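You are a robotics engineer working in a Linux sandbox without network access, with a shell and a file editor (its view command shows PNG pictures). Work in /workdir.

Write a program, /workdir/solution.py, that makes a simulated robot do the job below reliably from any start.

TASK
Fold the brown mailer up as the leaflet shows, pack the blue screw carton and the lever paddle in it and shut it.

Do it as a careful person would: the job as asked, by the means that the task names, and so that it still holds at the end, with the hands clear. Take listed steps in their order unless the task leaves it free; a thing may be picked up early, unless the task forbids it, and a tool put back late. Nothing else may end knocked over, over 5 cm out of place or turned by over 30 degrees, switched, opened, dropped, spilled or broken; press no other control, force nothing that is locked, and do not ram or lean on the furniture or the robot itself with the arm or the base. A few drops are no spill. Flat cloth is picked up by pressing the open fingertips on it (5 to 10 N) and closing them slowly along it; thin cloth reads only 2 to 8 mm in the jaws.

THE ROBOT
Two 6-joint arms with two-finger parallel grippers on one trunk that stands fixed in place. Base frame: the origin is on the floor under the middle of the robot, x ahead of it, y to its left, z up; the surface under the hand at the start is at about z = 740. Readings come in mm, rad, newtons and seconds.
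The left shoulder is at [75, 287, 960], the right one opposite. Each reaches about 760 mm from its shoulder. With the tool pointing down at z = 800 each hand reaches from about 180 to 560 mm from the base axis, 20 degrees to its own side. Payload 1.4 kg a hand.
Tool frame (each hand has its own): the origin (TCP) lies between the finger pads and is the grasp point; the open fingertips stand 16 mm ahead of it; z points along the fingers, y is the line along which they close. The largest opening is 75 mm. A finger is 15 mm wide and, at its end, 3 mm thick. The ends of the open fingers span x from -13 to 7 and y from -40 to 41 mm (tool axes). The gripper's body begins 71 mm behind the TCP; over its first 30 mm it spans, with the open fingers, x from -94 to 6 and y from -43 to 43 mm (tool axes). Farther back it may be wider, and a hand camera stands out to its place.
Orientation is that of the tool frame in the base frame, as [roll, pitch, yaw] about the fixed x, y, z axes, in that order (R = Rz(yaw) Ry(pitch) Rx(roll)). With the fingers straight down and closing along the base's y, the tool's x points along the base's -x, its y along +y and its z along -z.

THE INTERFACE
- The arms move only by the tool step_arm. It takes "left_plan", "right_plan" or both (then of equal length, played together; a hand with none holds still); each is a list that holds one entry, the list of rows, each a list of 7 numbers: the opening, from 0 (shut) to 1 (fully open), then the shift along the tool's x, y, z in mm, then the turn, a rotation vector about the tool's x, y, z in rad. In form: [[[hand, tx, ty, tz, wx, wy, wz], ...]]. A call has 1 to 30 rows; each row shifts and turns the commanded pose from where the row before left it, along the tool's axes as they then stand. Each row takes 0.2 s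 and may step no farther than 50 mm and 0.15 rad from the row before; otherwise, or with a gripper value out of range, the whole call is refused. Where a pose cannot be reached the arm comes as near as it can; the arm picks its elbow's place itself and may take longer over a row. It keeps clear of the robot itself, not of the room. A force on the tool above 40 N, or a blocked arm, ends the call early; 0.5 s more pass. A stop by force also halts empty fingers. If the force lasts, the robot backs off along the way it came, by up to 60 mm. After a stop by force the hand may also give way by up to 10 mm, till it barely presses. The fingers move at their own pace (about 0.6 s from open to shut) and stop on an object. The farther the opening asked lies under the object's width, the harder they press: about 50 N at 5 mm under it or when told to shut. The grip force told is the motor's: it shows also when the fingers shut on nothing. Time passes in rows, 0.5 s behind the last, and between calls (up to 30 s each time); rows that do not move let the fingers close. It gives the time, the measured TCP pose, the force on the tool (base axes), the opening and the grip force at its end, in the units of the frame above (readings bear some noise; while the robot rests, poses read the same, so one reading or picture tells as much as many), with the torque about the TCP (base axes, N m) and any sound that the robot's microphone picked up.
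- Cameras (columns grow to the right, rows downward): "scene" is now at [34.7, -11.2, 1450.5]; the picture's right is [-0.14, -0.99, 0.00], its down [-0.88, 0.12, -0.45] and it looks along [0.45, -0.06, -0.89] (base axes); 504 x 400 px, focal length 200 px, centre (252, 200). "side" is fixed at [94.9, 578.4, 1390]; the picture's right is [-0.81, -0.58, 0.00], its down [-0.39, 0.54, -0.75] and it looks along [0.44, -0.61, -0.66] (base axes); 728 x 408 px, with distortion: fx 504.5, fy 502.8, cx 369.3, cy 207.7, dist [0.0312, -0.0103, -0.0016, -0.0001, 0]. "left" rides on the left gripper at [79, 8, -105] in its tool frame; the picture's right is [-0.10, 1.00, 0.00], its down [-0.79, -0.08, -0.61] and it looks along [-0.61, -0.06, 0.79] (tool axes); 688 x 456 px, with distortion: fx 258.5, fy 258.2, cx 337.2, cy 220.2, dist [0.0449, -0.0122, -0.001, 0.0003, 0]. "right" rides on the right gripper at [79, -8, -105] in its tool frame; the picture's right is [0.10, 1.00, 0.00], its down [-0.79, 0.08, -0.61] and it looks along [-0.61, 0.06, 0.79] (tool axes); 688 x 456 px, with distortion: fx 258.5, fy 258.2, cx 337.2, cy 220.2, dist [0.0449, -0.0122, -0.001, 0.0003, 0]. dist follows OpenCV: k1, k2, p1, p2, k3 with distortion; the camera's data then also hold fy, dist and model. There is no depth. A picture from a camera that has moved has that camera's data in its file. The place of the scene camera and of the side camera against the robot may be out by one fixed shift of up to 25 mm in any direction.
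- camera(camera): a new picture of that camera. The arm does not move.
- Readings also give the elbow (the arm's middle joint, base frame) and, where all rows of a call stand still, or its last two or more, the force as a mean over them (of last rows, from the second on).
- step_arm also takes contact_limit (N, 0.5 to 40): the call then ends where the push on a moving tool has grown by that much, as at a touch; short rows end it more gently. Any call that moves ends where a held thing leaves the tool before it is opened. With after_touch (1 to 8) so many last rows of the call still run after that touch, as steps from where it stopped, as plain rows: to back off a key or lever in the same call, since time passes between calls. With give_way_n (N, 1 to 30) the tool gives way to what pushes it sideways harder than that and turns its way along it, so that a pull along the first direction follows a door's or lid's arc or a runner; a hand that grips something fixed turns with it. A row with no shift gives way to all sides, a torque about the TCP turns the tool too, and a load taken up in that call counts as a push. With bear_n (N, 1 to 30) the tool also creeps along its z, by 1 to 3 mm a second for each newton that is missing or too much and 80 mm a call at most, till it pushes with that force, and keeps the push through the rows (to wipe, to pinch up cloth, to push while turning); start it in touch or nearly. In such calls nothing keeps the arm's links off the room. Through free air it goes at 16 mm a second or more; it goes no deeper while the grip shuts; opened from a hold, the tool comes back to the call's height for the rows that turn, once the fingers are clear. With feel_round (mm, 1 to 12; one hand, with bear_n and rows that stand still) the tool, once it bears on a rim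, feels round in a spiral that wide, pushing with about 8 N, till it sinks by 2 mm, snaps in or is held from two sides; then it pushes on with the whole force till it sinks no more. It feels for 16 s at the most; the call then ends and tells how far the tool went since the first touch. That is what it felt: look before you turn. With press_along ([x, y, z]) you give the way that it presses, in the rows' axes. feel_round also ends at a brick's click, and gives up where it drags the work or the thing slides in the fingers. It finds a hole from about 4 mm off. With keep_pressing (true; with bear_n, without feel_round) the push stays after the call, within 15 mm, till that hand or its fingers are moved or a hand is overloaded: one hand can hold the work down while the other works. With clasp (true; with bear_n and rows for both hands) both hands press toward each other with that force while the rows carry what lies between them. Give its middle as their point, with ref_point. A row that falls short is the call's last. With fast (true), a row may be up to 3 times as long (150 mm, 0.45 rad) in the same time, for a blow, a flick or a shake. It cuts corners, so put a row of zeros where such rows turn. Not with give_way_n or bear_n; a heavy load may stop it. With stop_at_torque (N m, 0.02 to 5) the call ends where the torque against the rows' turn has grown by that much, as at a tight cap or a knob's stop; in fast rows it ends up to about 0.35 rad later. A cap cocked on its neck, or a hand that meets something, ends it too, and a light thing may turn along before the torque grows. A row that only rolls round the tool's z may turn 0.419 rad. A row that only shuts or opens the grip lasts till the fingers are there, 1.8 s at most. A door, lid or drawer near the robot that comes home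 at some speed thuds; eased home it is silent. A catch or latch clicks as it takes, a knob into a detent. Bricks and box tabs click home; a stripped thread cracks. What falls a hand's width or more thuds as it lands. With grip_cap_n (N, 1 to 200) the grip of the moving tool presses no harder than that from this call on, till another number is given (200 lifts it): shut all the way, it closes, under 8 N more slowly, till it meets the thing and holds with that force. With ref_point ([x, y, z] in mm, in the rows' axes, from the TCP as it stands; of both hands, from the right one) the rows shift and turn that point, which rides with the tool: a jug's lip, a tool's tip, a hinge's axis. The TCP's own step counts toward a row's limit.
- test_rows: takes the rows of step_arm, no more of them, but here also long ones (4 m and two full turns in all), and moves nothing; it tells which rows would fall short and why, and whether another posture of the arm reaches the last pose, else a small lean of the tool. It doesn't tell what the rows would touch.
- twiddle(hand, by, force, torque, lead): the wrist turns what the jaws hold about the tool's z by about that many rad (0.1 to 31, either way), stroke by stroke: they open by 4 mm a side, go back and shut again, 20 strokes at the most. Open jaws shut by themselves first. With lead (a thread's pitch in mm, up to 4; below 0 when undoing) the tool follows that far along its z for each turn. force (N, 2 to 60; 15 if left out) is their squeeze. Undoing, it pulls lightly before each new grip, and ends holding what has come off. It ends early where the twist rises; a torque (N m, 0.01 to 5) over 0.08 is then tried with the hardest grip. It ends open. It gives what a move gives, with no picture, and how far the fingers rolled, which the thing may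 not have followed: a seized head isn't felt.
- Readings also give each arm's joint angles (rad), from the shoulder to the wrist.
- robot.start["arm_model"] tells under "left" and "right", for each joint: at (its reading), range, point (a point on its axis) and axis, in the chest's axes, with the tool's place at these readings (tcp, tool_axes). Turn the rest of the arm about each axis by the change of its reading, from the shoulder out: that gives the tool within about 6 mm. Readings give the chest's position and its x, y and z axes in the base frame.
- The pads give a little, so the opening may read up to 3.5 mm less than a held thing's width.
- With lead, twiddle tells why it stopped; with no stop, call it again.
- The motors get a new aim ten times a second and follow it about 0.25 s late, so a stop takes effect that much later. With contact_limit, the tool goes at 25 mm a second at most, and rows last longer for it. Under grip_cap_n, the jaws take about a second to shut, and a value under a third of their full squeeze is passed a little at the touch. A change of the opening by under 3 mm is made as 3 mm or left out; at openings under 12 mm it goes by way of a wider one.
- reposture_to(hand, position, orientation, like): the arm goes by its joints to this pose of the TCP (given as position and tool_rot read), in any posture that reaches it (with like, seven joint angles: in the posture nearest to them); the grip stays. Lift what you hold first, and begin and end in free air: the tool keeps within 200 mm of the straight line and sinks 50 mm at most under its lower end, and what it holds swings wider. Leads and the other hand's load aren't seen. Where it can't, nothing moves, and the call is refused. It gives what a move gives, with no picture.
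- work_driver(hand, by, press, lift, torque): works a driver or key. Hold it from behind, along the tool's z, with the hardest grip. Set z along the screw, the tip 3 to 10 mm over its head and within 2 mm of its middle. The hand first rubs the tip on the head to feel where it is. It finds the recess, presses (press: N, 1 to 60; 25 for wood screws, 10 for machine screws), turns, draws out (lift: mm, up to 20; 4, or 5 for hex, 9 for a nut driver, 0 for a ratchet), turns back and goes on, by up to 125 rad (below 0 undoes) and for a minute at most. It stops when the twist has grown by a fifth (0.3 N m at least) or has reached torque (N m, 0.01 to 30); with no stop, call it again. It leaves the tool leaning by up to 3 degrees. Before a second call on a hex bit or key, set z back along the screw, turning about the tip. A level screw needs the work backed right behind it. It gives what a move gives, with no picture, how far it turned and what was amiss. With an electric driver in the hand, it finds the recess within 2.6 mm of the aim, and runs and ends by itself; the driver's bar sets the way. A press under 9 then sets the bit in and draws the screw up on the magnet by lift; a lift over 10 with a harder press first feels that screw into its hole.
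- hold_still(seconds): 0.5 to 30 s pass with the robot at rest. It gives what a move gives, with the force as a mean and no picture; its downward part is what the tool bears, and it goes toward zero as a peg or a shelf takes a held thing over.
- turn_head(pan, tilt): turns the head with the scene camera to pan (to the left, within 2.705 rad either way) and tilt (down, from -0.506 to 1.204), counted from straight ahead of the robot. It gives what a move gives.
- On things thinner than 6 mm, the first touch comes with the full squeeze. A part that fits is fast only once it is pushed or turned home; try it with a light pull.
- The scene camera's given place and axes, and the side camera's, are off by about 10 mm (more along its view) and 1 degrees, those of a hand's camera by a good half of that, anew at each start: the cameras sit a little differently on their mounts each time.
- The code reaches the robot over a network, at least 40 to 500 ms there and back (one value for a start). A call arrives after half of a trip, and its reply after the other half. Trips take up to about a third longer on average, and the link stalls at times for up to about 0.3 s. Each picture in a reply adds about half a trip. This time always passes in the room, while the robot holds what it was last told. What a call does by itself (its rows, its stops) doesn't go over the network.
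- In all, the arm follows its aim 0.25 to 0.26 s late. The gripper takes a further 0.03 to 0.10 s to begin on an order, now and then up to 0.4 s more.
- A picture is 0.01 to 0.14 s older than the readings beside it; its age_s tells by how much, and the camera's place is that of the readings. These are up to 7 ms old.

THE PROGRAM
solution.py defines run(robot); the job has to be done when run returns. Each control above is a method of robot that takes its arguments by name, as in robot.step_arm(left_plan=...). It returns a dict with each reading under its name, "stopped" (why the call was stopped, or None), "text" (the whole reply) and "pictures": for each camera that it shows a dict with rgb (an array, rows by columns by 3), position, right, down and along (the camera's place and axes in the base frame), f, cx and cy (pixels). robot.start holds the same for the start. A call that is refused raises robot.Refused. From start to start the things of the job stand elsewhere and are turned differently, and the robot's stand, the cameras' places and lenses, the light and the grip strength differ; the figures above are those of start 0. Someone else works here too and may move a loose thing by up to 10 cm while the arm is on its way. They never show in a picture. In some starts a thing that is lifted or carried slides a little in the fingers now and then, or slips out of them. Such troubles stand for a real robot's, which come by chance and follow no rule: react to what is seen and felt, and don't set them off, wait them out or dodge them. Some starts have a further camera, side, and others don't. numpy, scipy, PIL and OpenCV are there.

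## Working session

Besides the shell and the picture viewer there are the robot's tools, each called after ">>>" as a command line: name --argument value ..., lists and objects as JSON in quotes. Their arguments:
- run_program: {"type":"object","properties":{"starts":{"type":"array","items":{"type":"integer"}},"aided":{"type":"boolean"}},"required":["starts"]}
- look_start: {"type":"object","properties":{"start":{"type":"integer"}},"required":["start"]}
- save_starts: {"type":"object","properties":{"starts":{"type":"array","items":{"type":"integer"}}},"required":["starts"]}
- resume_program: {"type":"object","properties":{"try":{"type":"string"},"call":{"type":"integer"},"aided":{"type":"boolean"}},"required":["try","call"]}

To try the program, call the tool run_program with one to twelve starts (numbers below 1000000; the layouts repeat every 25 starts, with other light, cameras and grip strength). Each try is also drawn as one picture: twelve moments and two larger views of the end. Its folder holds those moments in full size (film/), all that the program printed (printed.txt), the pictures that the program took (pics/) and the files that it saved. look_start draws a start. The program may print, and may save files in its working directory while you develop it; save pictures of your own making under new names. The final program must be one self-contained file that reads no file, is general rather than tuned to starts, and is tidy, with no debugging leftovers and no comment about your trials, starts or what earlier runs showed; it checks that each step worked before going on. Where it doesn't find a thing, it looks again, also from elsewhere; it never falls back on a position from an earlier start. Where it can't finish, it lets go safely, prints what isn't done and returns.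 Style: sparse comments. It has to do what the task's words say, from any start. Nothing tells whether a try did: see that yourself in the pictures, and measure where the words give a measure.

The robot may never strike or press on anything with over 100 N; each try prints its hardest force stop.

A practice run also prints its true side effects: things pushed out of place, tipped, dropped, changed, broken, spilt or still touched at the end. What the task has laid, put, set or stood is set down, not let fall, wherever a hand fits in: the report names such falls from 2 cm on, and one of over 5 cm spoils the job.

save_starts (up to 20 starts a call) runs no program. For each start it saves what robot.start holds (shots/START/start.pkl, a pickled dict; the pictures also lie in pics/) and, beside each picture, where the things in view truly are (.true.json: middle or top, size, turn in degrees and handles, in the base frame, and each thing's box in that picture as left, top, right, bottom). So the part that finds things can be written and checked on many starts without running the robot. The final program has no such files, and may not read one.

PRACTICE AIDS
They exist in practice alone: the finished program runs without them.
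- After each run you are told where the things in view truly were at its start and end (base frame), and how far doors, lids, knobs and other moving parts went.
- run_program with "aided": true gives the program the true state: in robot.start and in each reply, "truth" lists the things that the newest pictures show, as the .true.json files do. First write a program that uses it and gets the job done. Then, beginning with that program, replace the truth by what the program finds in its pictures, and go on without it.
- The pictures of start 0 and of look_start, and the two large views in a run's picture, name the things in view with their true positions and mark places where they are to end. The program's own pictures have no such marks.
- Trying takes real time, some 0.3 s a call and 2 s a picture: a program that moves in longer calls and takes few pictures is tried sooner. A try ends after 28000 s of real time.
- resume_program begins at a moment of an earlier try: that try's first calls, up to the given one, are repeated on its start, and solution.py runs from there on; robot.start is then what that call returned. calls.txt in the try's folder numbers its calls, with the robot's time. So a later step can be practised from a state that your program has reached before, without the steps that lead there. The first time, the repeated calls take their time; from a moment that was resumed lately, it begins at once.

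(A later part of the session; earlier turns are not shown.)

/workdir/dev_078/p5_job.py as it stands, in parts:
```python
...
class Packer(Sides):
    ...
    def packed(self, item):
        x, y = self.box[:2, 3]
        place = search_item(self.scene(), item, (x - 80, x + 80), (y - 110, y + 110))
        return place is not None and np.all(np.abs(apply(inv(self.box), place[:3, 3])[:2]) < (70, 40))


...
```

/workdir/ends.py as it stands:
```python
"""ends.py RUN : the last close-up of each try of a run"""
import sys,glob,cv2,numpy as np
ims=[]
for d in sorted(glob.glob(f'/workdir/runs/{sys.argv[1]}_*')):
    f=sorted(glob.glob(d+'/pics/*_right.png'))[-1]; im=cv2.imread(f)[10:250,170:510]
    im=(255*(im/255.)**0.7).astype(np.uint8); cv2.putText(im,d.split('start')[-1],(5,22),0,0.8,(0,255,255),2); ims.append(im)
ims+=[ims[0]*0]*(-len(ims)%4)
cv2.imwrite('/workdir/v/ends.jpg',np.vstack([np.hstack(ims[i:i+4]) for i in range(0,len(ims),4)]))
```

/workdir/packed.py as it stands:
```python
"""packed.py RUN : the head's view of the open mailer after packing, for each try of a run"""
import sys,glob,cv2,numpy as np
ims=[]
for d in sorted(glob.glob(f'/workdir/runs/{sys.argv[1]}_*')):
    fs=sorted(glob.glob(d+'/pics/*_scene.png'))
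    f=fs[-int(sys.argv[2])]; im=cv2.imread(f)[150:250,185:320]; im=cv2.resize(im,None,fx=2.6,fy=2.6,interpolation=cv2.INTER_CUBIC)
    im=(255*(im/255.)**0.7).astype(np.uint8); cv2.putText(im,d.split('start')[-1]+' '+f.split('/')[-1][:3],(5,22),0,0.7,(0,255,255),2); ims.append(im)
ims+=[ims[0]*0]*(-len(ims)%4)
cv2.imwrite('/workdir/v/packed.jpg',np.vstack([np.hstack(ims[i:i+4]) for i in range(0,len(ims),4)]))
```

>>> run_program --starts '[192,193,194,195,196,197,198,199,200,201,202,203]'

```text
start 192: the program ran to its end; ended at 1000 s after 495 calls; force stops 1, the hardest at 40 N; side effects: none; picture: runs/146_start192/film.png
truly, at the start (base frame, mm): brown mailer middle [357.0, -41.0, 741.0], turned -51.0 degrees; blue screw carton middle [348.0, 232.0, 750.0], turned 166.0 degrees; brown mailer inside top [360.0, -39.0, 743.0], turned -51.0 degrees; lever paddle middle [270.0, -320.0, 748.0], turned 40.0 degrees; brown mailer right front ear middle [361.0, -186.0, 741.0], turned to -0.0 degrees (shut 90.0, open 0.0); brown mailer front wall middle [288.0, -97.0, 741.0], turned to 0.0 degrees (shut 90.0, open 0.0); brown mailer right outer wall middle [436.0, -139.0, 741.0], turned to -0.0 degrees (shut 90.0, open 0.0); brown mailer right wall top middle [459.0, -167.0, 741.0], turned to 0.0 degrees (shut 90.0, open 0.0); brown mailer right inner wall middle [481.0, -194.0, 741.0], turned to 0.0 degrees (shut 90.0, open 0.0); brown mailer left wall top middle [254.0, 85.0, 741.0], turned to 0.0 degrees (shut 90.0, open 0.0); brown mailer left outer wall middle [277.0, 57.0, 741.0], turned to -0.0 degrees (shut 90.0, open 0.0); brown mailer left inner wall middle [232.0, 112.0, 741.0], turned to 0.0 degrees (shut 90.0, open 0.0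); brown mailer left front ear middle [216.0, -7.0, 741.0], turned to -0.0 degrees (shut 90.0, open 0.0); brown mailer left back ear middle [352.0, 103.0, 741.0], turned to 0.0 degrees (shut 90.0, open 0.0); brown mailer right back ear middle [497.0, -75.0, 741.0], turned to 0.0 degrees (shut 90.0, open 0.0); brown mailer back wall middle [426.0, 15.0, 741.0], turned to -0.0 degrees (shut 90.0, open 0.0)
truly, at the end (base frame, mm): brown mailer middle [464.0, -14.0, 741.0], turned -86.0 degrees; blue screw carton middle [468.0, 17.0, 753.0], turned -178.0 degrees; lever paddle middle [477.0, -51.0, 751.0], turned 1.0 degrees; brown mailer right front ear middle [439.0, -106.0, 773.0], turned to 89.5 degrees (shut 90.0, open 0.0); brown mailer right wall top middle [471.0, -104.0, 807.0], turned to 88.8 degrees (shut 90.0, open 0.0); brown mailer left wall top middle [457.0, 76.0, 807.0], turned to 89.6 degrees (shut 90.0, open 0.0)
truly, parts that move: brown mailer right front ear turns from 90 (shut) to 0 (open) degrees: -0 at the start, -61.4 to 150.9 on the way, 89.5 at the end; brown mailer front wall turns from 90 (shut) to 0 (open) degrees: 0 at the start, 0 to 158 on the way, 89.3 at the end; brown mailer right outer wall turns from 90 (shut) to 0 (open) degrees: -0 at the start, -0.1 to 90.4 on the way, 89.6 at the end; brown mailer right wall top turns from 90 (shut) to 0 (open) degrees: 0 at the start, 0 to 90.6 on the way, 88.8 at the end; brown mailer right inner wall turns from 90 (shut) to 0 (open) degrees: 0 at the start, -0.1 to 112.8 on the way, 90.6 at the end; brown mailer left wall top turns from 90 (shut) to 0 (open) degrees: 0 at the start, -0.4 to 90.4 on the way, 89.6 at the end; brown mailer left outer wall turns from 90 (shut) to 0 (open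) degrees: -0 at the start, -0.5 to 90.7 on the way, 89.6 at the end; brown mailer left inner wall turns from 90 (shut) to 0 (open) degrees: 0 at the start, -0.5 to 110.7 on the way, 89.8 at the end
The mailer is folded, packed and shut.

start 193: the program ran to its end; ended at 1051 s after 524 calls; force stops 0; side effects: none; picture: runs/146_start193/film.png
truly, at the start (base frame, mm): brown mailer middle [464.0, 69.0, 741.0], turned -78.0 degrees; blue screw carton middle [563.0, 434.0, 750.0], turned 68.0 degrees; brown mailer inside top [468.0, 70.0, 743.0], turned -78.0 degrees; lever paddle middle [475.0, -303.0, 748.0], turned -13.0 degrees; brown mailer right front ear middle [401.0, -61.0, 741.0], turned to -0.0 degrees (shut 90.0, open 0.0); brown mailer front wall middle [377.0, 51.0, 741.0], turned to 0.0 degrees (shut 90.0, open 0.0); brown mailer right outer wall middle [489.0, -54.0, 741.0], turned to -0.0 degrees (shut 90.0, open 0.0); brown mailer right wall top middle [497.0, -89.0, 741.0], turned to 0.0 degrees (shut 90.0, open 0.0); brown mailer right inner wall middle [504.0, -124.0, 741.0], turned to 0.0 degrees (shut 90.0, open 0.0); brown mailer left front ear middle [355.0, 164.0, 741.0], turned to -0.0 degrees (shut 90.0, open 0.0); brown mailer right back ear middle [573.0, -26.0, 741.0], turned to 0.0 degrees (shut 90.0, open 0.0); brown mailer back wall middle [551.0, 87.0, 741.0], turned to -0.0 degrees (shut 90.0, open 0.0); brown mailer left outer wall middle [439.0, 193.0, 741.0], turned to -0.0 degrees (shut 90.0, open 0.0); brown mailer left inner wall middle [424.0, 262.0, 741.0], turned to 0.0 degrees (shut 90.0, open 0.0); brown mailer left wall top middle [431.0, 228.0, 741.0], turned to 0.0 degrees (shut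 90.0, open 0.0); brown mailer right lid wing middle [658.0, 1.0, 741.0], turned to 0.0 degrees (shut 90.0, open 0.0)
truly, at the end (base frame, mm): brown mailer middle [467.0, -14.0, 741.0], turned -86.0 degrees; blue screw carton middle [457.0, 21.0, 753.0], turned 5.0 degrees; brown mailer inside top [471.0, -14.0, 743.0], turned -86.0 degrees; lever paddle middle [471.0, -51.0, 751.0], turned 6.0 degrees; brown mailer right front ear middle [442.0, -106.0, 773.0], turned to 89.5 degrees (shut 90.0, open 0.0); brown mailer right wall top middle [474.0, -104.0, 807.0], turned to 89.4 degrees (shut 90.0, open 0.0); brown mailer right outer wall middle [474.0, -107.0, 774.0], turned to 89.6 degrees (shut 90.0, open 0.0)
truly, parts that move: brown mailer right front ear turns from 90 (shut) to 0 (open) degrees: -0 at the start, -61.3 to 156.9 on the way, 89.5 at the end; brown mailer front wall turns from 90 (shut) to 0 (open) degrees: 0 at the start, 0 to 157.9 on the way, 89.3 at the end; brown mailer right outer wall turns from 90 (shut) to 0 (open) degrees: -0 at the start, -0.1 to 90.4 on the way, 89.6 at the end; brown mailer right wall top turns from 90 (shut) to 0 (open) degrees: 0 at the start, 0 to 90.7 on the way, 89.4 at the end; brown mailer right inner wall turns from 90 (shut) to 0 (open) degrees: 0 at the start, 0 to 109 on the way, 90 at the end; brown mailer left front ear turns from 90 (shut) to 0 (open) degrees: -0 at the start, -67.9 to 154.2 on the way, 89.5 at the end; brown mailer right back ear turns from 90 (shut) to 0 (open) degrees: 0 at the start, -31.1 to 168 on the way, 89.5 at the end; brown mailer back wall turns from 90 (shut) to 0 (open) degrees: -0 at the start, -0 to 147.9 on the way, 90.9 at the end
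Trouble while trying to move the lever paddle aside: the jaws missed the lever paddle
The mailer is folded, packed and shut.

start 194: the program ran to its end; ended at 1054 s after 610 calls; force stops 0; side effects: none; picture: runs/146_start194/film.png
truly, at the start (base frame, mm): brown mailer middle [338.0, -75.0, 741.0], turned -67.0 degrees; blue screw carton middle [257.0, 211.0, 750.0], turned -113.0 degrees; brown mailer inside top [342.0, -73.0, 743.0], turned -67.0 degrees; lever paddle middle [513.0, -335.0, 748.0], turned -167.0 degrees; brown mailer left wall top middle [274.0, 74.0, 741.0], turned to 0.0 degrees (shut 90.0, open 0.0); brown mailer right wall top middle [403.0, -223.0, 741.0], turned to 0.0 degrees (shut 90.0, open 0.0); brown mailer left outer wall middle [288.0, 41.0, 741.0], turned to -0.0 degrees (shut 90.0, open 0.0); brown mailer right outer wall middle [388.0, -190.0, 741.0], turned to -0.0 degrees (shut 90.0, open 0.0); brown mailer left inner wall middle [260.0, 106.0, 741.0], turned to 0.0 degrees (shut 90.0, open 0.0); brown mailer right inner wall middle [417.0, -255.0, 741.0], turned to 0.0 degrees (shut 90.0, open 0.0); brown mailer right front ear middle [304.0, -215.0, 741.0], turned to -0.0 degrees (shut 90.0, open 0.0); brown mailer left front ear middle [212.0, -4.0, 741.0], turned to -0.0 degrees (shut 90.0, open 0.0); brown mailer left back ear middle [373.0, 66.0, 741.0], turned to 0.0 degrees (shut 90.0, open 0.0); brown mailer right back ear middle [464.0, -145.0, 741.0], turned to 0.0 degrees (shut 90.0, open 0.0); brown mailer front wall middle [257.0, -110.0, 741.0], turned to 0.0 degrees (shut 90.0, open 0.0); brown mailer back wall middle [420.0, -39.0, 741.0], turned to -0.0 degrees (shut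 90.0, open 0.0)
truly, at the end (base frame, mm): brown mailer middle [479.0, -17.0, 741.0], turned -86.0 degrees; blue screw carton middle [480.0, 15.0, 753.0], turned 5.0 degrees; brown mailer inside top [483.0, -17.0, 743.0], turned -86.0 degrees; lever paddle middle [482.0, -59.0, 751.0], turned -176.0 degrees; brown mailer right wall top middle [485.0, -107.0, 807.0], turned to 89.1 degrees (shut 90.0, open 0.0); brown mailer right outer wall middle [485.0, -110.0, 774.0], turned to 89.6 degrees (shut 90.0, open 0.0)
truly, parts that move: brown mailer left wall top turns from 90 (shut) to 0 (open) degrees: 0 at the start, -0.4 to 99.1 on the way, 89.4 at the end; brown mailer right wall top turns from 90 (shut) to 0 (open) degrees: 0 at the start, -0.1 to 90.9 on the way, 89.1 at the end; brown mailer left outer wall turns from 90 (shut) to 0 (open) degrees: -0 at the start, -0.1 to 90.6 on the way, 89.6 at the end; brown mailer right outer wall turns from 90 (shut) to 0 (open) degrees: -0 at the start, -0.1 to 90.4 on the way, 89.6 at the end; brown mailer left inner wall turns from 90 (shut) to 0 (open) degrees: 0 at the start, -0.3 to 111.4 on the way, 90 at the end; brown mailer right inner wall turns from 90 (shut) to 0 (open) degrees: 0 at the start, -0.3 to 112.6 on the way, 90.2 at the end; brown mailer right front ear turns from 90 (shut) to 0 (open) degrees: -0 at the start, -59.3 to 154.2 on the way, 81.8 at the end; brown mailer left front ear turns from 90 (shut) to 0 (open) degrees: -0 at the start, -66.3 to 153.4 on the way, 89.5 at the end
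Trouble while trying to roll the right side: the side flap stays flat
The mailer is folded, packed and shut.

start 195: the program ran to its end; ended at 938 s after 501 calls; force stops 2, the hardest at 40 N; side effects: none; picture: runs/146_start195/film.png
truly, at the start (base frame, mm): brown mailer middle [371.0, 19.0, 741.0], turned -121.0 degrees; blue screw carton middle [306.0, 284.0, 750.0], turned -162.0 degrees; brown mailer inside top [374.0, 17.0, 743.0], turned -121.0 degrees; lever paddle middle [279.0, -282.0, 748.0], turned 33.0 degrees; brown mailer right outer wall middle [306.0, -89.0, 741.0], turned to -0.0 degrees (shut 90.0, open 0.0); brown mailer right wall top middle [287.0, -120.0, 741.0], turned to 0.0 degrees (shut 90.0, open 0.0); brown mailer right inner wall middle [269.0, -150.0, 741.0], turned to 0.0 degrees (shut 90.0, open 0.0); brown mailer right back ear middle [386.0, -125.0, 741.0], turned to 0.0 degrees (shut 90.0, open 0.0); brown mailer right front ear middle [236.0, -34.0, 741.0], turned to -0.0 degrees (shut 90.0, open 0.0); brown mailer back wall middle [447.0, -27.0, 741.0], turned to -0.0 degrees (shut 90.0, open 0.0); brown mailer right lid wing middle [467.0, -163.0, 741.0], turned to 0.0 degrees (shut 90.0, open 0.0); brown mailer front wall middle [295.0, 65.0, 741.0], turned to 0.0 degrees (shut 90.0, open 0.0); brown mailer left front ear middle [355.0, 162.0, 741.0], turned to -0.0 degrees (shut 90.0, open 0.0); brown mailer lid middle [522.0, -73.0, 741.0], turned to -0.0 degrees (shut 90.0, open 0.0); brown mailer left outer wall middle [436.0, 127.0, 741.0], turned to -0.0 degrees (shut 90.0, open 0.0); brown mailer left wall top middle [455.0, 157.0, 741.0], turned to 0.0 degrees (shut 90.0, open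 0.0)
truly, at the end (base frame, mm): brown mailer middle [480.0, -15.0, 741.0], turned -86.0 degrees; blue screw carton middle [482.0, 16.0, 753.0], turned -174.0 degrees; lever paddle middle [489.0, -47.0, 751.0], turned 0.0 degrees; brown mailer right wall top middle [486.0, -105.0, 807.0], turned to 88.7 degrees (shut 90.0, open 0.0)
truly, parts that move: brown mailer right outer wall turns from 90 (shut) to 0 (open) degrees: -0 at the start, -0.1 to 90.4 on the way, 89.6 at the end; brown mailer right wall top turns from 90 (shut) to 0 (open) degrees: 0 at the start, -0.2 to 91.2 on the way, 88.7 at the end; brown mailer right inner wall turns from 90 (shut) to 0 (open) degrees: 0 at the start, 0 to 117 on the way, 90.6 at the end; brown mailer right back ear turns from 90 (shut) to 0 (open) degrees: 0 at the start, -29 to 166.2 on the way, 89.5 at the end; brown mailer right front ear turns from 90 (shut) to 0 (open) degrees: -0 at the start, -67.9 to 152.9 on the way, 89.5 at the end; brown mailer back wall turns from 90 (shut) to 0 (open) degrees: -0 at the start, -0.3 to 147.4 on the way, 90.9 at the end; brown mailer right lid wing turns from 90 (shut) to 0 (open) degrees: 0 at the start, 0 to 172 on the way, 103.3 at the end; brown mailer front wall turns from 90 (shut) to 0 (open) degrees: 0 at the start, 0 to 158 on the way, 89.3 at the end
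The mailer is folded, packed and shut.

start 196: the program ran to its end; ended at 972 s after 503 calls; force stops 0; side effects: none; picture: runs/146_start196/film.png
truly, at the start (base frame, mm): brown mailer middle [474.0, -111.0, 741.0], turned -98.0 degrees; blue screw carton middle [452.0, 204.0, 750.0], turned -177.0 degrees; brown mailer inside top [478.0, -112.0, 743.0], turned -98.0 degrees; lever paddle middle [512.0, -486.0, 748.0], turned -46.0 degrees; brown mailer right front ear middle [371.0, -212.0, 741.0], turned to -0.0 degrees (shut 90.0, open 0.0); brown mailer right wall top middle [451.0, -272.0, 741.0], turned to 0.0 degrees (shut 90.0, open 0.0); brown mailer right outer wall middle [456.0, -236.0, 741.0], turned to -0.0 degrees (shut 90.0, open 0.0); brown mailer right inner wall middle [446.0, -306.0, 741.0], turned to 0.0 degrees (shut 90.0, open 0.0); brown mailer front wall middle [387.0, -98.0, 741.0], turned to 0.0 degrees (shut 90.0, open 0.0); brown mailer right back ear middle [544.0, -238.0, 741.0], turned to 0.0 degrees (shut 90.0, open 0.0); brown mailer left front ear middle [404.0, 15.0, 741.0], turned to -0.0 degrees (shut 90.0, open 0.0); brown mailer back wall middle [563.0, -124.0, 741.0], turned to -0.0 degrees (shut 90.0, open 0.0); brown mailer left outer wall middle [493.0, 13.0, 741.0], turned to -0.0 degrees (shut 90.0, open 0.0); brown mailer right lid wing middle [634.0, -242.0, 741.0], turned to 0.0 degrees (shut 90.0, open 0.0); brown mailer left wall top middle [498.0, 49.0, 741.0], turned to 0.0 degrees (shut 90.0, open 0.0); brown mailer lid middle [649.0, -137.0, 741.0], turned to -0.0 degrees (shut 90.0, open 0.0)
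truly, at the end (base frame, mm): brown mailer middle [482.0, -15.0, 741.0], turned -84.0 degrees; blue screw carton middle [476.0, 18.0, 753.0], turned -170.0 degrees; brown mailer inside top [486.0, -15.0, 743.0], turned -84.0 degrees; lever paddle middle [488.0, -48.0, 751.0], turned 4.0 degrees; brown mailer right front ear middle [460.0, -108.0, 773.0], turned to 89.5 degrees (shut 90.0, open 0.0); brown mailer right wall top middle [491.0, -105.0, 807.0], turned to 90.3 degrees (shut 90.0, open 0.0)
truly, parts that move: brown mailer right front ear turns from 90 (shut) to 0 (open) degrees: -0 at the start, -67.9 to 153.1 on the way, 89.5 at the end; brown mailer right wall top turns from 90 (shut) to 0 (open) degrees: 0 at the start, -0.3 to 92.5 on the way, 90.3 at the end; brown mailer right outer wall turns from 90 (shut) to 0 (open) degrees: -0 at the start, -0.4 to 90.4 on the way, 89.6 at the end; brown mailer right inner wall turns from 90 (shut) to 0 (open) degrees: 0 at the start, 0 to 117.5 on the way, 89.1 at the end; brown mailer front wall turns from 90 (shut) to 0 (open) degrees: 0 at the start, 0 to 158 on the way, 89.3 at the end; brown mailer right back ear turns from 90 (shut) to 0 (open) degrees: 0 at the start, -27.2 to 169.8 on the way, 89.5 at the end; brown mailer left front ear turns from 90 (shut) to 0 (open) degrees: -0 at the start, -62.2 to 154.3 on the way, 89.5 at the end; brown mailer back wall turns from 90 (shut) to 0 (open) degrees: -0 at the start, -0 to 146.3 on the way, 90.9 at the end
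The mailer is folded, packed and shut.

start 197: the program ran to its end; ended at 1122 s after 522 calls; force stops 2, the hardest at 40 N; side effects: none; picture: runs/146_start197/film.png
truly, at the start (base frame, mm): brown mailer middle [512.0, -150.0, 741.0], turned 151.0 degrees; blue screw carton middle [454.0, 175.0, 750.0], turned -38.0 degrees; brown mailer inside top [510.0, -153.0, 743.0], turned 151.0 degrees; lever paddle middle [456.0, -500.0, 748.0], turned 20.0 degrees; brown mailer right inner wall middle [340.0, -53.0, 741.0], turned to 0.0 degrees (shut 90.0, open 0.0); brown mailer right wall top middle [371.0, -70.0, 741.0], turned to 0.0 degrees (shut 90.0, open 0.0); brown mailer right outer wall middle [402.0, -88.0, 741.0], turned to -0.0 degrees (shut 90.0, open 0.0); brown mailer right front ear middle [455.0, -17.0, 741.0], turned to -0.0 degrees (shut 90.0, open 0.0); brown mailer right back ear middle [369.0, -170.0, 741.0], turned to 0.0 degrees (shut 90.0, open 0.0); brown mailer tuck flap middle [384.0, -376.0, 741.0], turned to -0.0 degrees (shut 90.0, open 0.0); brown mailer right lid wing middle [333.0, -251.0, 741.0], turned to 0.0 degrees (shut 90.0, open 0.0); brown mailer front wall middle [556.0, -73.0, 741.0], turned to 0.0 degrees (shut 90.0, open 0.0); brown mailer back wall middle [468.0, -227.0, 741.0], turned to -0.0 degrees (shut 90.0, open 0.0); brown mailer lid middle [425.0, -304.0, 741.0], turned to -0.0 degrees (shut 90.0, open 0.0); brown mailer left lid wing middle [517.0, -356.0, 741.0], turned to 0.0 degrees (shut 90.0, open 0.0)
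truly, at the end (base frame, mm): brown mailer middle [480.0, 2.0, 741.0], turned -83.0 degrees; blue screw carton middle [475.0, 35.0, 753.0], turned 8.0 degrees; brown mailer inside top [484.0, 2.0, 743.0], turned -83.0 degrees; lever paddle middle [494.0, -38.0, 751.0], turned 6.0 degrees; brown mailer left wall top middle [469.0, 91.0, 807.0], turned to 88.9 degrees (shut 90.0, open 0.0); brown mailer left front ear middle [437.0, 87.0, 773.0], turned to 89.5 degrees (shut 90.0, open 0.0); brown mailer right front ear middle [460.0, -92.0, 773.0], turned to 89.5 degrees (shut 90.0, open 0.0)
truly, parts that move: brown mailer right inner wall turns from 90 (shut) to 0 (open) degrees: 0 at the start, 0 to 114.7 on the way, 90.2 at the end; brown mailer right wall top turns from 90 (shut) to 0 (open) degrees: 0 at the start, -0.5 to 91.6 on the way, 89.1 at the end; brown mailer right outer wall turns from 90 (shut) to 0 (open) degrees: -0 at the start, -0.5 to 90.4 on the way, 89.6 at the end; brown mailer right front ear turns from 90 (shut) to 0 (open) degrees: -0 at the start, -68.6 to 154.4 on the way, 89.5 at the end; brown mailer right back ear turns from 90 (shut) to 0 (open) degrees: 0 at the start, -30.5 to 166.8 on the way, 89.5 at the end; brown mailer tuck flap turns from 90 (shut) to 0 (open) degrees: -0 at the start, -0 to 125.4 on the way, 88.1 at the end; brown mailer right lid wing turns from 90 (shut) to 0 (open) degrees: 0 at the start, 0 to 172 on the way, 103.1 at the end; brown mailer front wall turns from 90 (shut) to 0 (open) degrees: 0 at the start, 0 to 158.2 on the way, 89.4 at the end
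The mailer is folded, packed and shut.

start 198: the program ran to its end; ended at 884 s after 494 calls; force stops 0; side effects: none; picture: runs/146_start198/film.png
truly, at the start (base frame, mm): brown mailer middle [434.0, 96.0, 741.0], turned -130.0 degrees; blue screw carton middle [424.0, 425.0, 750.0], turned -148.0 degrees; brown mailer inside top [437.0, 93.0, 743.0], turned -130.0 degrees; lever paddle middle [398.0, -224.0, 748.0], turned -114.0 degrees; brown mailer right inner wall middle [307.0, -56.0, 741.0], turned to 0.0 degrees (shut 90.0, open 0.0); brown mailer right wall top middle [330.0, -28.0, 741.0], turned to -0.0 degrees (shut 90.0, open 0.0); brown mailer right outer wall middle [353.0, -1.0, 741.0], turned to -0.0 degrees (shut 90.0, open 0.0); brown mailer right front ear middle [293.0, 64.0, 741.0], turned to -0.0 degrees (shut 90.0, open 0.0); brown mailer right back ear middle [427.0, -49.0, 741.0], turned to 0.0 degrees (shut 90.0, open 0.0); brown mailer front wall middle [365.0, 153.0, 741.0], turned to 0.0 degrees (shut 90.0, open 0.0); brown mailer back wall middle [502.0, 39.0, 741.0], turned to -0.0 degrees (shut 90.0, open 0.0); brown mailer right lid wing middle [501.0, -99.0, 741.0], turned to 0.0 degrees (shut 90.0, open 0.0); brown mailer lid middle [569.0, -17.0, 741.0], turned to -0.0 degrees (shut 90.0, open 0.0); brown mailer left front ear middle [440.0, 240.0, 741.0], turned to -0.0 degrees (shut 90.0, open 0.0); brown mailer left outer wall middle [514.0, 193.0, 741.0], turned to -0.0 degrees (shut 90.0, open 0.0); brown mailer left back ear middle [575.0, 128.0, 741.0], turned to 0.0 degrees (shut 90.0, open 0.0)
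truly, at the end (base frame, mm): brown mailer middle [474.0, -16.0, 741.0], turned -85.0 degrees; blue screw carton middle [470.0, 18.0, 753.0], turned -175.0 degrees; brown mailer inside top [478.0, -15.0, 743.0], turned -85.0 degrees; lever paddle middle [482.0, -53.0, 751.0], turned -174.0 degrees; brown mailer right front ear middle [450.0, -108.0, 773.0], turned to 89.5 degrees (shut 90.0, open 0.0); brown mailer right wall top middle [481.0, -106.0, 807.0], turned to 89.1 degrees (shut 90.0, open 0.0)
truly, parts that move: brown mailer right inner wall turns from 90 (shut) to 0 (open) degrees: 0 at the start, 0 to 115 on the way, 90.3 at the end; brown mailer right wall top turns from 90 (shut) to 0 (open) degrees: -0 at the start, -0.2 to 90.9 on the way, 89.1 at the end; brown mailer right outer wall turns from 90 (shut) to 0 (open) degrees: -0 at the start, -0.3 to 90.4 on the way, 89.6 at the end; brown mailer right front ear turns from 90 (shut) to 0 (open) degrees: -0 at the start, -66.3 to 154.7 on the way, 89.5 at the end; brown mailer right back ear turns from 90 (shut) to 0 (open) degrees: 0 at the start, -29.1 to 163.8 on the way, 89.5 at the end; brown mailer front wall turns from 90 (shut) to 0 (open) degrees: 0 at the start, 0 to 157.5 on the way, 89.3 at the end; brown mailer back wall turns from 90 (shut) to 0 (open) degrees: -0 at the start, -0.4 to 147.5 on the way, 90.9 at the end; brown mailer right lid wing turns from 90 (shut) to 0 (open) degrees: 0 at the start, 0 to 172 on the way, 103.1 at the end
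The mailer is folded, packed and shut.

start 199: the program ran to its end; ended at 980 s after 518 calls; force stops 2, the hardest at 40 N; side effects: none; picture: runs/146_start199/film.png
truly, at the start (base frame, mm): brown mailer middle [446.0, -204.0, 741.0], turned -36.0 degrees; blue screw carton middle [433.0, 177.0, 750.0], turned -47.0 degrees; brown mailer inside top [449.0, -200.0, 743.0], turned -36.0 degrees; lever paddle middle [390.0, -438.0, 748.0], turned -60.0 degrees; brown mailer left front ear middle [302.0, -207.0, 741.0], turned to -0.0 degrees (shut 90.0, open 0.0); brown mailer front wall middle [394.0, -276.0, 741.0], turned to 0.0 degrees (shut 90.0, open 0.0); brown mailer left outer wall middle [344.0, -130.0, 741.0], turned to -0.0 degrees (shut 90.0, open 0.0); brown mailer left wall top middle [315.0, -109.0, 741.0], turned to 0.0 degrees (shut 90.0, open 0.0); brown mailer left inner wall middle [287.0, -88.0, 741.0], turned to 0.0 degrees (shut 90.0, open 0.0); brown mailer right front ear middle [488.0, -342.0, 741.0], turned to -0.0 degrees (shut 90.0, open 0.0); brown mailer left back ear middle [404.0, -65.0, 741.0], turned to 0.0 degrees (shut 90.0, open 0.0); brown mailer back wall middle [499.0, -131.0, 741.0], turned to -0.0 degrees (shut 90.0, open 0.0); brown mailer right outer wall middle [549.0, -277.0, 741.0], turned to -0.0 degrees (shut 90.0, open 0.0); brown mailer right wall top middle [578.0, -298.0, 741.0], turned to 0.0 degrees (shut 90.0, open 0.0); brown mailer right back ear middle [591.0, -200.0, 741.0], turned to 0.0 degrees (shut 90.0, open 0.0); brown mailer left lid wing middle [464.0, 2.0, 741.0], turned to 0.0 degrees (shut 90.0, open 0.0)
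truly, at the end (base frame, mm): brown mailer middle [490.0, -16.0, 741.0], turned -85.0 degrees; blue screw carton middle [490.0, 20.0, 753.0], turned 1.0 degrees; brown mailer inside top [493.0, -16.0, 743.0], turned -85.0 degrees; lever paddle middle [498.0, -55.0, 751.0], turned 3.0 degrees; brown mailer right front ear middle [466.0, -109.0, 773.0], turned to 89.5 degrees (shut 90.0, open 0.0); brown mailer right wall top middle [497.0, -106.0, 807.0], turned to 89.2 degrees (shut 90.0, open 0.0)
truly, parts that move: brown mailer left front ear turns from 90 (shut) to 0 (open) degrees: -0 at the start, -67.2 to 153.2 on the way, 89.5 at the end; brown mailer front wall turns from 90 (shut) to 0 (open) degrees: 0 at the start, 0 to 157.7 on the way, 89.3 at the end; brown mailer left outer wall turns from 90 (shut) to 0 (open) degrees: -0 at the start, -0.6 to 90.5 on the way, 89.6 at the end; brown mailer left wall top turns from 90 (shut) to 0 (open) degrees: 0 at the start, -0.2 to 99.3 on the way, 89.9 at the end; brown mailer left inner wall turns from 90 (shut) to 0 (open) degrees: 0 at the start, -0.7 to 111.2 on the way, 89.5 at the end; brown mailer right front ear turns from 90 (shut) to 0 (open) degrees: -0 at the start, -61.1 to 157.4 on the way, 89.5 at the end; brown mailer left back ear turns from 90 (shut) to 0 (open) degrees: 0 at the start, -27.9 to 166 on the way, 89.5 at the end; brown mailer back wall turns from 90 (shut) to 0 (open) degrees: -0 at the start, -0 to 147.1 on the way, 90.9 at the end
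The mailer is folded, packed and shut.

start 200: the program ran to its end; ended at 933 s after 469 calls; force stops 0; side effects: none; picture: runs/146_start200/film.png
truly, at the start (base frame, mm): brown mailer middle [409.0, -14.0, 741.0], turned -60.0 degrees; blue screw carton middle [405.0, 286.0, 750.0], turned 154.0 degrees; brown mailer inside top [412.0, -12.0, 743.0], turned -60.0 degrees; lever paddle middle [397.0, -335.0, 748.0], turned -112.0 degrees; brown mailer right front ear middle [390.0, -157.0, 741.0], turned to -0.0 degrees (shut 90.0, open 0.0); brown mailer left inner wall middle [311.0, 157.0, 741.0], turned to 0.0 degrees (shut 90.0, open 0.0); brown mailer left wall top middle [329.0, 126.0, 741.0], turned to 0.0 degrees (shut 90.0, open 0.0); brown mailer left outer wall middle [346.0, 95.0, 741.0], turned to -0.0 degrees (shut 90.0, open 0.0); brown mailer left back ear middle [428.0, 129.0, 741.0], turned to 0.0 degrees (shut 90.0, open 0.0); brown mailer front wall middle [332.0, -58.0, 741.0], turned to 0.0 degrees (shut 90.0, open 0.0); brown mailer right outer wall middle [471.0, -124.0, 741.0], turned to -0.0 degrees (shut 90.0, open 0.0); brown mailer right wall top middle [489.0, -155.0, 741.0], turned to 0.0 degrees (shut 90.0, open 0.0); brown mailer left lid wing middle [510.0, 165.0, 741.0], turned to 0.0 degrees (shut 90.0, open 0.0); brown mailer right inner wall middle [506.0, -185.0, 741.0], turned to 0.0 degrees (shut 90.0, open 0.0); brown mailer left front ear middle [276.0, 42.0, 741.0], turned to -0.0 degrees (shut 90.0, open 0.0); brown mailer back wall middle [486.0, 30.0, 741.0], turned to -0.0 degrees (shut 90.0, open 0.0)
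truly, at the end (base frame, mm): brown mailer middle [493.0, -11.0, 741.0], turned -85.0 degrees; blue screw carton middle [494.0, 21.0, 753.0], turned -176.0 degrees; brown mailer right front ear middle [470.0, -103.0, 773.0], turned to 89.5 degrees (shut 90.0, open 0.0); brown mailer right wall top middle [502.0, -100.0, 807.0], turned to 88.9 degrees (shut 90.0, open 0.0)
truly, parts that move: brown mailer right front ear turns from 90 (shut) to 0 (open) degrees: -0 at the start, -59.1 to 154.8 on the way, 89.5 at the end; brown mailer left inner wall turns from 90 (shut) to 0 (open) degrees: 0 at the start, -0.2 to 114.4 on the way, 90 at the end; brown mailer left wall top turns from 90 (shut) to 0 (open) degrees: 0 at the start, -0.2 to 90.3 on the way, 89.3 at the end; brown mailer left outer wall turns from 90 (shut) to 0 (open) degrees: -0 at the start, -0.1 to 90.7 on the way, 89.6 at the end; brown mailer left back ear turns from 90 (shut) to 0 (open) degrees: 0 at the start, -27.9 to 167.7 on the way, 89.5 at the end; brown mailer front wall turns from 90 (shut) to 0 (open) degrees: 0 at the start, 0 to 157.2 on the way, 89.3 at the end; brown mailer right outer wall turns from 90 (shut) to 0 (open) degrees: -0 at the start, -0.1 to 90.4 on the way, 89.6 at the end; brown mailer right wall top turns from 90 (shut) to 0 (open) degrees: 0 at the start, 0 to 90.8 on the way, 88.9 at the end
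The mailer is folded, packed and shut.

start 201: the program ran to its end; ended at 1088 s after 574 calls; force stops 0; side effects: none; picture: runs/146_start201/film.png
truly, at the start (base frame, mm): brown mailer middle [423.0, -30.0, 741.0], turned -71.0 degrees; blue screw carton middle [521.0, 347.0, 750.0], turned 57.0 degrees; brown mailer inside top [427.0, -29.0, 743.0], turned -71.0 degrees; lever paddle middle [348.0, -388.0, 748.0], turned -156.0 degrees; brown mailer right front ear middle [379.0, -168.0, 741.0], turned to -0.0 degrees (shut 90.0, open 0.0); brown mailer front wall middle [340.0, -60.0, 741.0], turned to 0.0 degrees (shut 90.0, open 0.0); brown mailer right outer wall middle [465.0, -149.0, 741.0], turned to -0.0 degrees (shut 90.0, open 0.0); brown mailer right wall top middle [477.0, -183.0, 741.0], turned to 0.0 degrees (shut 90.0, open 0.0); brown mailer left front ear middle [303.0, 49.0, 741.0], turned to -0.0 degrees (shut 90.0, open 0.0); brown mailer right inner wall middle [489.0, -216.0, 741.0], turned to 0.0 degrees (shut 90.0, open 0.0); brown mailer right back ear middle [544.0, -110.0, 741.0], turned to 0.0 degrees (shut 90.0, open 0.0); brown mailer left outer wall middle [382.0, 89.0, 741.0], turned to -0.0 degrees (shut 90.0, open 0.0); brown mailer back wall middle [508.0, -1.0, 741.0], turned to -0.0 degrees (shut 90.0, open 0.0); brown mailer left wall top middle [370.0, 122.0, 741.0], turned to 0.0 degrees (shut 90.0, open 0.0); brown mailer left inner wall middle [358.0, 156.0, 741.0], turned to 0.0 degrees (shut 90.0, open 0.0); brown mailer left back ear middle [468.0, 107.0, 741.0], turned to 0.0 degrees (shut 90.0, open 0.0)
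truly, at the end (base frame, mm): brown mailer middle [466.0, -3.0, 741.0], turned -83.0 degrees; blue screw carton middle [462.0, 27.0, 753.0], turned 6.0 degrees; brown mailer inside top [470.0, -3.0, 743.0], turned -83.0 degrees; lever paddle middle [478.0, -35.0, 751.0], turned -174.0 degrees; brown mailer left wall top middle [455.0, 86.0, 807.0], turned to 89.2 degrees (shut 90.0, open 0.0); brown mailer right front ear middle [446.0, -97.0, 773.0], turned to 89.5 degrees (shut 90.0, open 0.0); brown mailer left front ear middle [423.0, 82.0, 773.0], turned to 89.5 degrees (shut 90.0, open 0.0); brown mailer right wall top middle [478.0, -93.0, 807.0], turned to 87.7 degrees (shut 90.0, open 0.0)
truly, parts that move: brown mailer right front ear turns from 90 (shut) to 0 (open) degrees: -0 at the start, -60.9 to 156.3 on the way, 89.5 at the end; brown mailer front wall turns from 90 (shut) to 0 (open) degrees: 0 at the start, 0 to 158 on the way, 89.3 at the end; brown mailer right outer wall turns from 90 (shut) to 0 (open) degrees: -0 at the start, -0.1 to 90.4 on the way, 89.6 at the end; brown mailer right wall top turns from 90 (shut) to 0 (open) degrees: 0 at the start, 0 to 90.7 on the way, 87.7 at the end; brown mailer left front ear turns from 90 (shut) to 0 (open) degrees: -0 at the start, -67.9 to 153.2 on the way, 89.5 at the end; brown mailer right inner wall turns from 90 (shut) to 0 (open) degrees: 0 at the start, 0 to 114.6 on the way, 91.6 at the end; brown mailer right back ear turns from 90 (shut) to 0 (open) degrees: 0 at the start, -34.5 to 162.5 on the way, 89.5 at the end; brown mailer left outer wall turns from 90 (shut) to 0 (open) degrees: -0 at the start, -0.1 to 90.8 on the way, 89.6 at the end
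Trouble while trying to roll the left side: the side flap stays flat
The mailer is folded, packed and shut.

start 202: the program ran to its end; ended at 868 s after 479 calls; force stops 0; side effects: none; picture: runs/146_start202/film.png
truly, at the start (base frame, mm): brown mailer middle [396.0, -123.0, 741.0], turned -104.0 degrees; blue screw carton middle [472.0, 226.0, 750.0], turned 32.0 degrees; brown mailer inside top [400.0, -124.0, 743.0], turned -104.0 degrees; lever paddle middle [532.0, -405.0, 748.0], turned -69.0 degrees; brown mailer right inner wall middle [348.0, -314.0, 741.0], turned to 0.0 degrees (shut 90.0, open 0.0); brown mailer right wall top middle [356.0, -280.0, 741.0], turned to 0.0 degrees (shut 90.0, open 0.0); brown mailer right outer wall middle [365.0, -245.0, 741.0], turned to -0.0 degrees (shut 90.0, open 0.0); brown mailer right front ear middle [283.0, -213.0, 741.0], turned to -0.0 degrees (shut 90.0, open 0.0); brown mailer left inner wall middle [444.0, 68.0, 741.0], turned to 0.0 degrees (shut 90.0, open 0.0); brown mailer right back ear middle [453.0, -256.0, 741.0], turned to 0.0 degrees (shut 90.0, open 0.0); brown mailer left wall top middle [436.0, 34.0, 741.0], turned to 0.0 degrees (shut 90.0, open 0.0); brown mailer left front ear middle [339.0, 10.0, 741.0], turned to -0.0 degrees (shut 90.0, open 0.0)
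truly, at the end (base frame, mm): brown mailer middle [482.0, -8.0, 741.0], turned -84.0 degrees; blue screw carton middle [470.0, 26.0, 753.0], turned 3.0 degrees; brown mailer inside top [486.0, -8.0, 743.0], turned -84.0 degrees; lever paddle middle [484.0, -45.0, 751.0], turned 7.0 degrees; brown mailer right front ear middle [460.0, -101.0, 773.0], turned to 89.5 degrees (shut 90.0, open 0.0); brown mailer left wall top middle [472.0, 81.0, 807.0], turned to 89.9 degrees (shut 90.0, open 0.0); brown mailer right wall top middle [491.0, -98.0, 807.0], turned to 89.1 degrees (shut 90.0, open 0.0)
truly, parts that move: brown mailer right inner wall turns from 90 (shut) to 0 (open) degrees: 0 at the start, 0 to 113.5 on the way, 90.2 at the end; brown mailer right wall top turns from 90 (shut) to 0 (open) degrees: 0 at the start, 0 to 90.9 on the way, 89.1 at the end; brown mailer right outer wall turns from 90 (shut) to 0 (open) degrees: -0 at the start, -0.1 to 90.4 on the way, 89.6 at the end; brown mailer right front ear turns from 90 (shut) to 0 (open) degrees: -0 at the start, -69.1 to 154.1 on the way, 89.5 at the end; brown mailer left inner wall turns from 90 (shut) to 0 (open) degrees: 0 at the start, -0.2 to 106.2 on the way, 89.4 at the end; brown mailer right back ear turns from 90 (shut) to 0 (open) degrees: 0 at the start, -28 to 163.8 on the way, 89.5 at the end; brown mailer left wall top turns from 90 (shut) to 0 (open) degrees: 0 at the start, 0 to 99.2 on the way, 89.9 at the end; brown mailer left front ear turns from 90 (shut) to 0 (open) degrees: -0 at the start, -62 to 153.1 on the way, 89.5 at the end
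The mailer is folded, packed and shut.

start 203: the program ran to its end; ended at 954 s after 544 calls; force stops 0; side effects: none; picture: runs/146_start203/film.png
truly, at the start (base frame, mm): brown mailer middle [449.0, -89.0, 741.0], turned -79.0 degrees; blue screw carton middle [570.0, 259.0, 750.0], turned 81.0 degrees; brown mailer inside top [453.0, -88.0, 743.0], turned -79.0 degrees; lever paddle middle [362.0, -327.0, 748.0], turned 29.0 degrees; brown mailer right front ear middle [384.0, -218.0, 741.0], turned to -0.0 degrees (shut 90.0, open 0.0); brown mailer right outer wall middle [472.0, -213.0, 741.0], turned to -0.0 degrees (shut 90.0, open 0.0); brown mailer right wall top middle [478.0, -248.0, 741.0], turned to 0.0 degrees (shut 90.0, open 0.0); brown mailer front wall middle [361.0, -105.0, 741.0], turned to 0.0 degrees (shut 90.0, open 0.0); brown mailer right inner wall middle [485.0, -283.0, 741.0], turned to 0.0 degrees (shut 90.0, open 0.0); brown mailer right back ear middle [556.0, -186.0, 741.0], turned to 0.0 degrees (shut 90.0, open 0.0); brown mailer left front ear middle [341.0, 8.0, 741.0], turned to -0.0 degrees (shut 90.0, open 0.0); brown mailer back wall middle [536.0, -73.0, 741.0], turned to -0.0 degrees (shut 90.0, open 0.0); brown mailer left outer wall middle [425.0, 35.0, 741.0], turned to -0.0 degrees (shut 90.0, open 0.0); brown mailer right lid wing middle [642.0, -161.0, 741.0], turned to 0.0 degrees (shut 90.0, open 0.0); brown mailer left wall top middle [419.0, 70.0, 741.0], turned to 0.0 degrees (shut 90.0, open 0.0); brown mailer left back ear middle [514.0, 40.0, 741.0], turned to 0.0 degrees (shut 90.0, open 0.0)
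truly, at the end (base frame, mm): brown mailer middle [488.0, 44.0, 741.0], turned -84.0 degrees; blue screw carton middle [483.0, 75.0, 753.0], turned 8.0 degrees; brown mailer inside top [492.0, 45.0, 743.0], turned -84.0 degrees; lever paddle middle [491.0, 0.0, 751.0], turned 3.0 degrees; brown mailer left wall top middle [479.0, 134.0, 807.0], turned to 89.6 degrees (shut 90.0, open 0.0); brown mailer left front ear middle [447.0, 131.0, 773.0], turned to 89.5 degrees (shut 90.0, open 0.0); brown mailer left outer wall middle [479.0, 137.0, 774.0], turned to 89.6 degrees (shut 90.0, open 0.0); brown mailer left inner wall middle [479.0, 130.0, 775.0], turned to 89.7 degrees (shut 90.0, open 0.0); brown mailer left lid wing middle [479.0, 120.0, 787.0], turned to 103.2 degrees (shut 90.0, open 0.0); brown mailer left back ear middle [510.0, 137.0, 772.0], turned to 89.5 degrees (shut 90.0, open 0.0)
truly, parts that move: brown mailer right front ear turns from 90 (shut) to 0 (open) degrees: -0 at the start, -62.7 to 155.2 on the way, 89.5 at the end; brown mailer right outer wall turns from 90 (shut) to 0 (open) degrees: -0 at the start, -0.1 to 90.4 on the way, 89.6 at the end; brown mailer right wall top turns from 90 (shut) to 0 (open) degrees: 0 at the start, -0.3 to 90.4 on the way, 88.7 at the end; brown mailer front wall turns from 90 (shut) to 0 (open) degrees: 0 at the start, 0 to 158.3 on the way, 89.3 at the end; brown mailer right inner wall turns from 90 (shut) to 0 (open) degrees: 0 at the start, -0.1 to 113.2 on the way, 90.6 at the end; brown mailer right back ear turns from 90 (shut) to 0 (open) degrees: 0 at the start, -28.9 to 168.1 on the way, 89.5 at the end; brown mailer left front ear turns from 90 (shut) to 0 (open) degrees: -0 at the start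, -68.8 to 153 on the way, 89.5 at the end; brown mailer back wall turns from 90 (shut) to 0 (open) degrees: -0 at the start, -0 to 147.4 on the way, 91.1 at the end
The mailer is folded, packed and shut.
```

```bash
cd /workdir && python ends.py 146 && python packed.py 146 16; python - <<'E'
import cv2,numpy as np
a=cv2.imread('v/ends.jpg'); b=cv2.imread('v/packed.jpg')
w=1200
a=cv2.resize(a,(w,int(a.shape[0]*w/a.shape[1])),interpolation=cv2.INTER_AREA); b=cv2.resize(b,(w,int(b.shape[0]*w/b.shape[1])),interpolation=cv2.INTER_AREA)
cv2.imwrite('v/both.jpg',np.vstack([a,b]))
E
ls runs/146_start194/pics | grep png | tr '\n' ' '
```

```text
000_left.png 000_right.png 000_scene.png 000_side.png 003_scene.png 005_left.png 008_left.png 010_left.png 013_left.png 015_left.png 018_left.png 020_left.png 022_left.png 025_left.png 030_right.png 032_right.png 034_right.png 037_right.png 039_right.png 042_right.png 044_right.png 046_right.png 049_right.png 051_scene.png 052_scene.png 054_scene.png 056_left.png 071_scene.png 073_scene.png 075_right.png 089_scene.png 091_scene.png 106_scene.png 108_scene.png 110_scene.png 112_scene.png 135_scene.png 137_scene.png 155_scene.png 167_scene.png 169_scene.png 192_scene.png 210_scene.png 233_scene.png 243_scene.png 251_scene.png 261_scene.png 280_scene.png 288_scene.png 297_scene.png 315_scene.png 324_scene.png 342_scene.png 344_scene.png 362_scene.png 364_scene.png 384_scene.png 391_scene.png 400_scene.png 420_scene.png 430_scene.png 437_scene.png 460_scene.png 468_scene.png 470_scene.png 488_scene.png 514_scene.png 515_scene.png 516_scene.png 518_scene.png 520_left.png 528_scene.png 535_scene.png 536_scene.png 537_scene.png 538_scene.png 540_scene.png 542_right.png 549_scene.png 559_scene.png 560_scene.png 567_scene.png 584_scene.png 589_scene.png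 591_scene.png 593_scene.png 595_scene.png 597_scene.png 605_scene.png 610_scene.png 612_scene.png 614_scene.png 616_scene.png 618_scene.png 624_scene.png 626_scene.png 644_scene.png 645_right.png 
```

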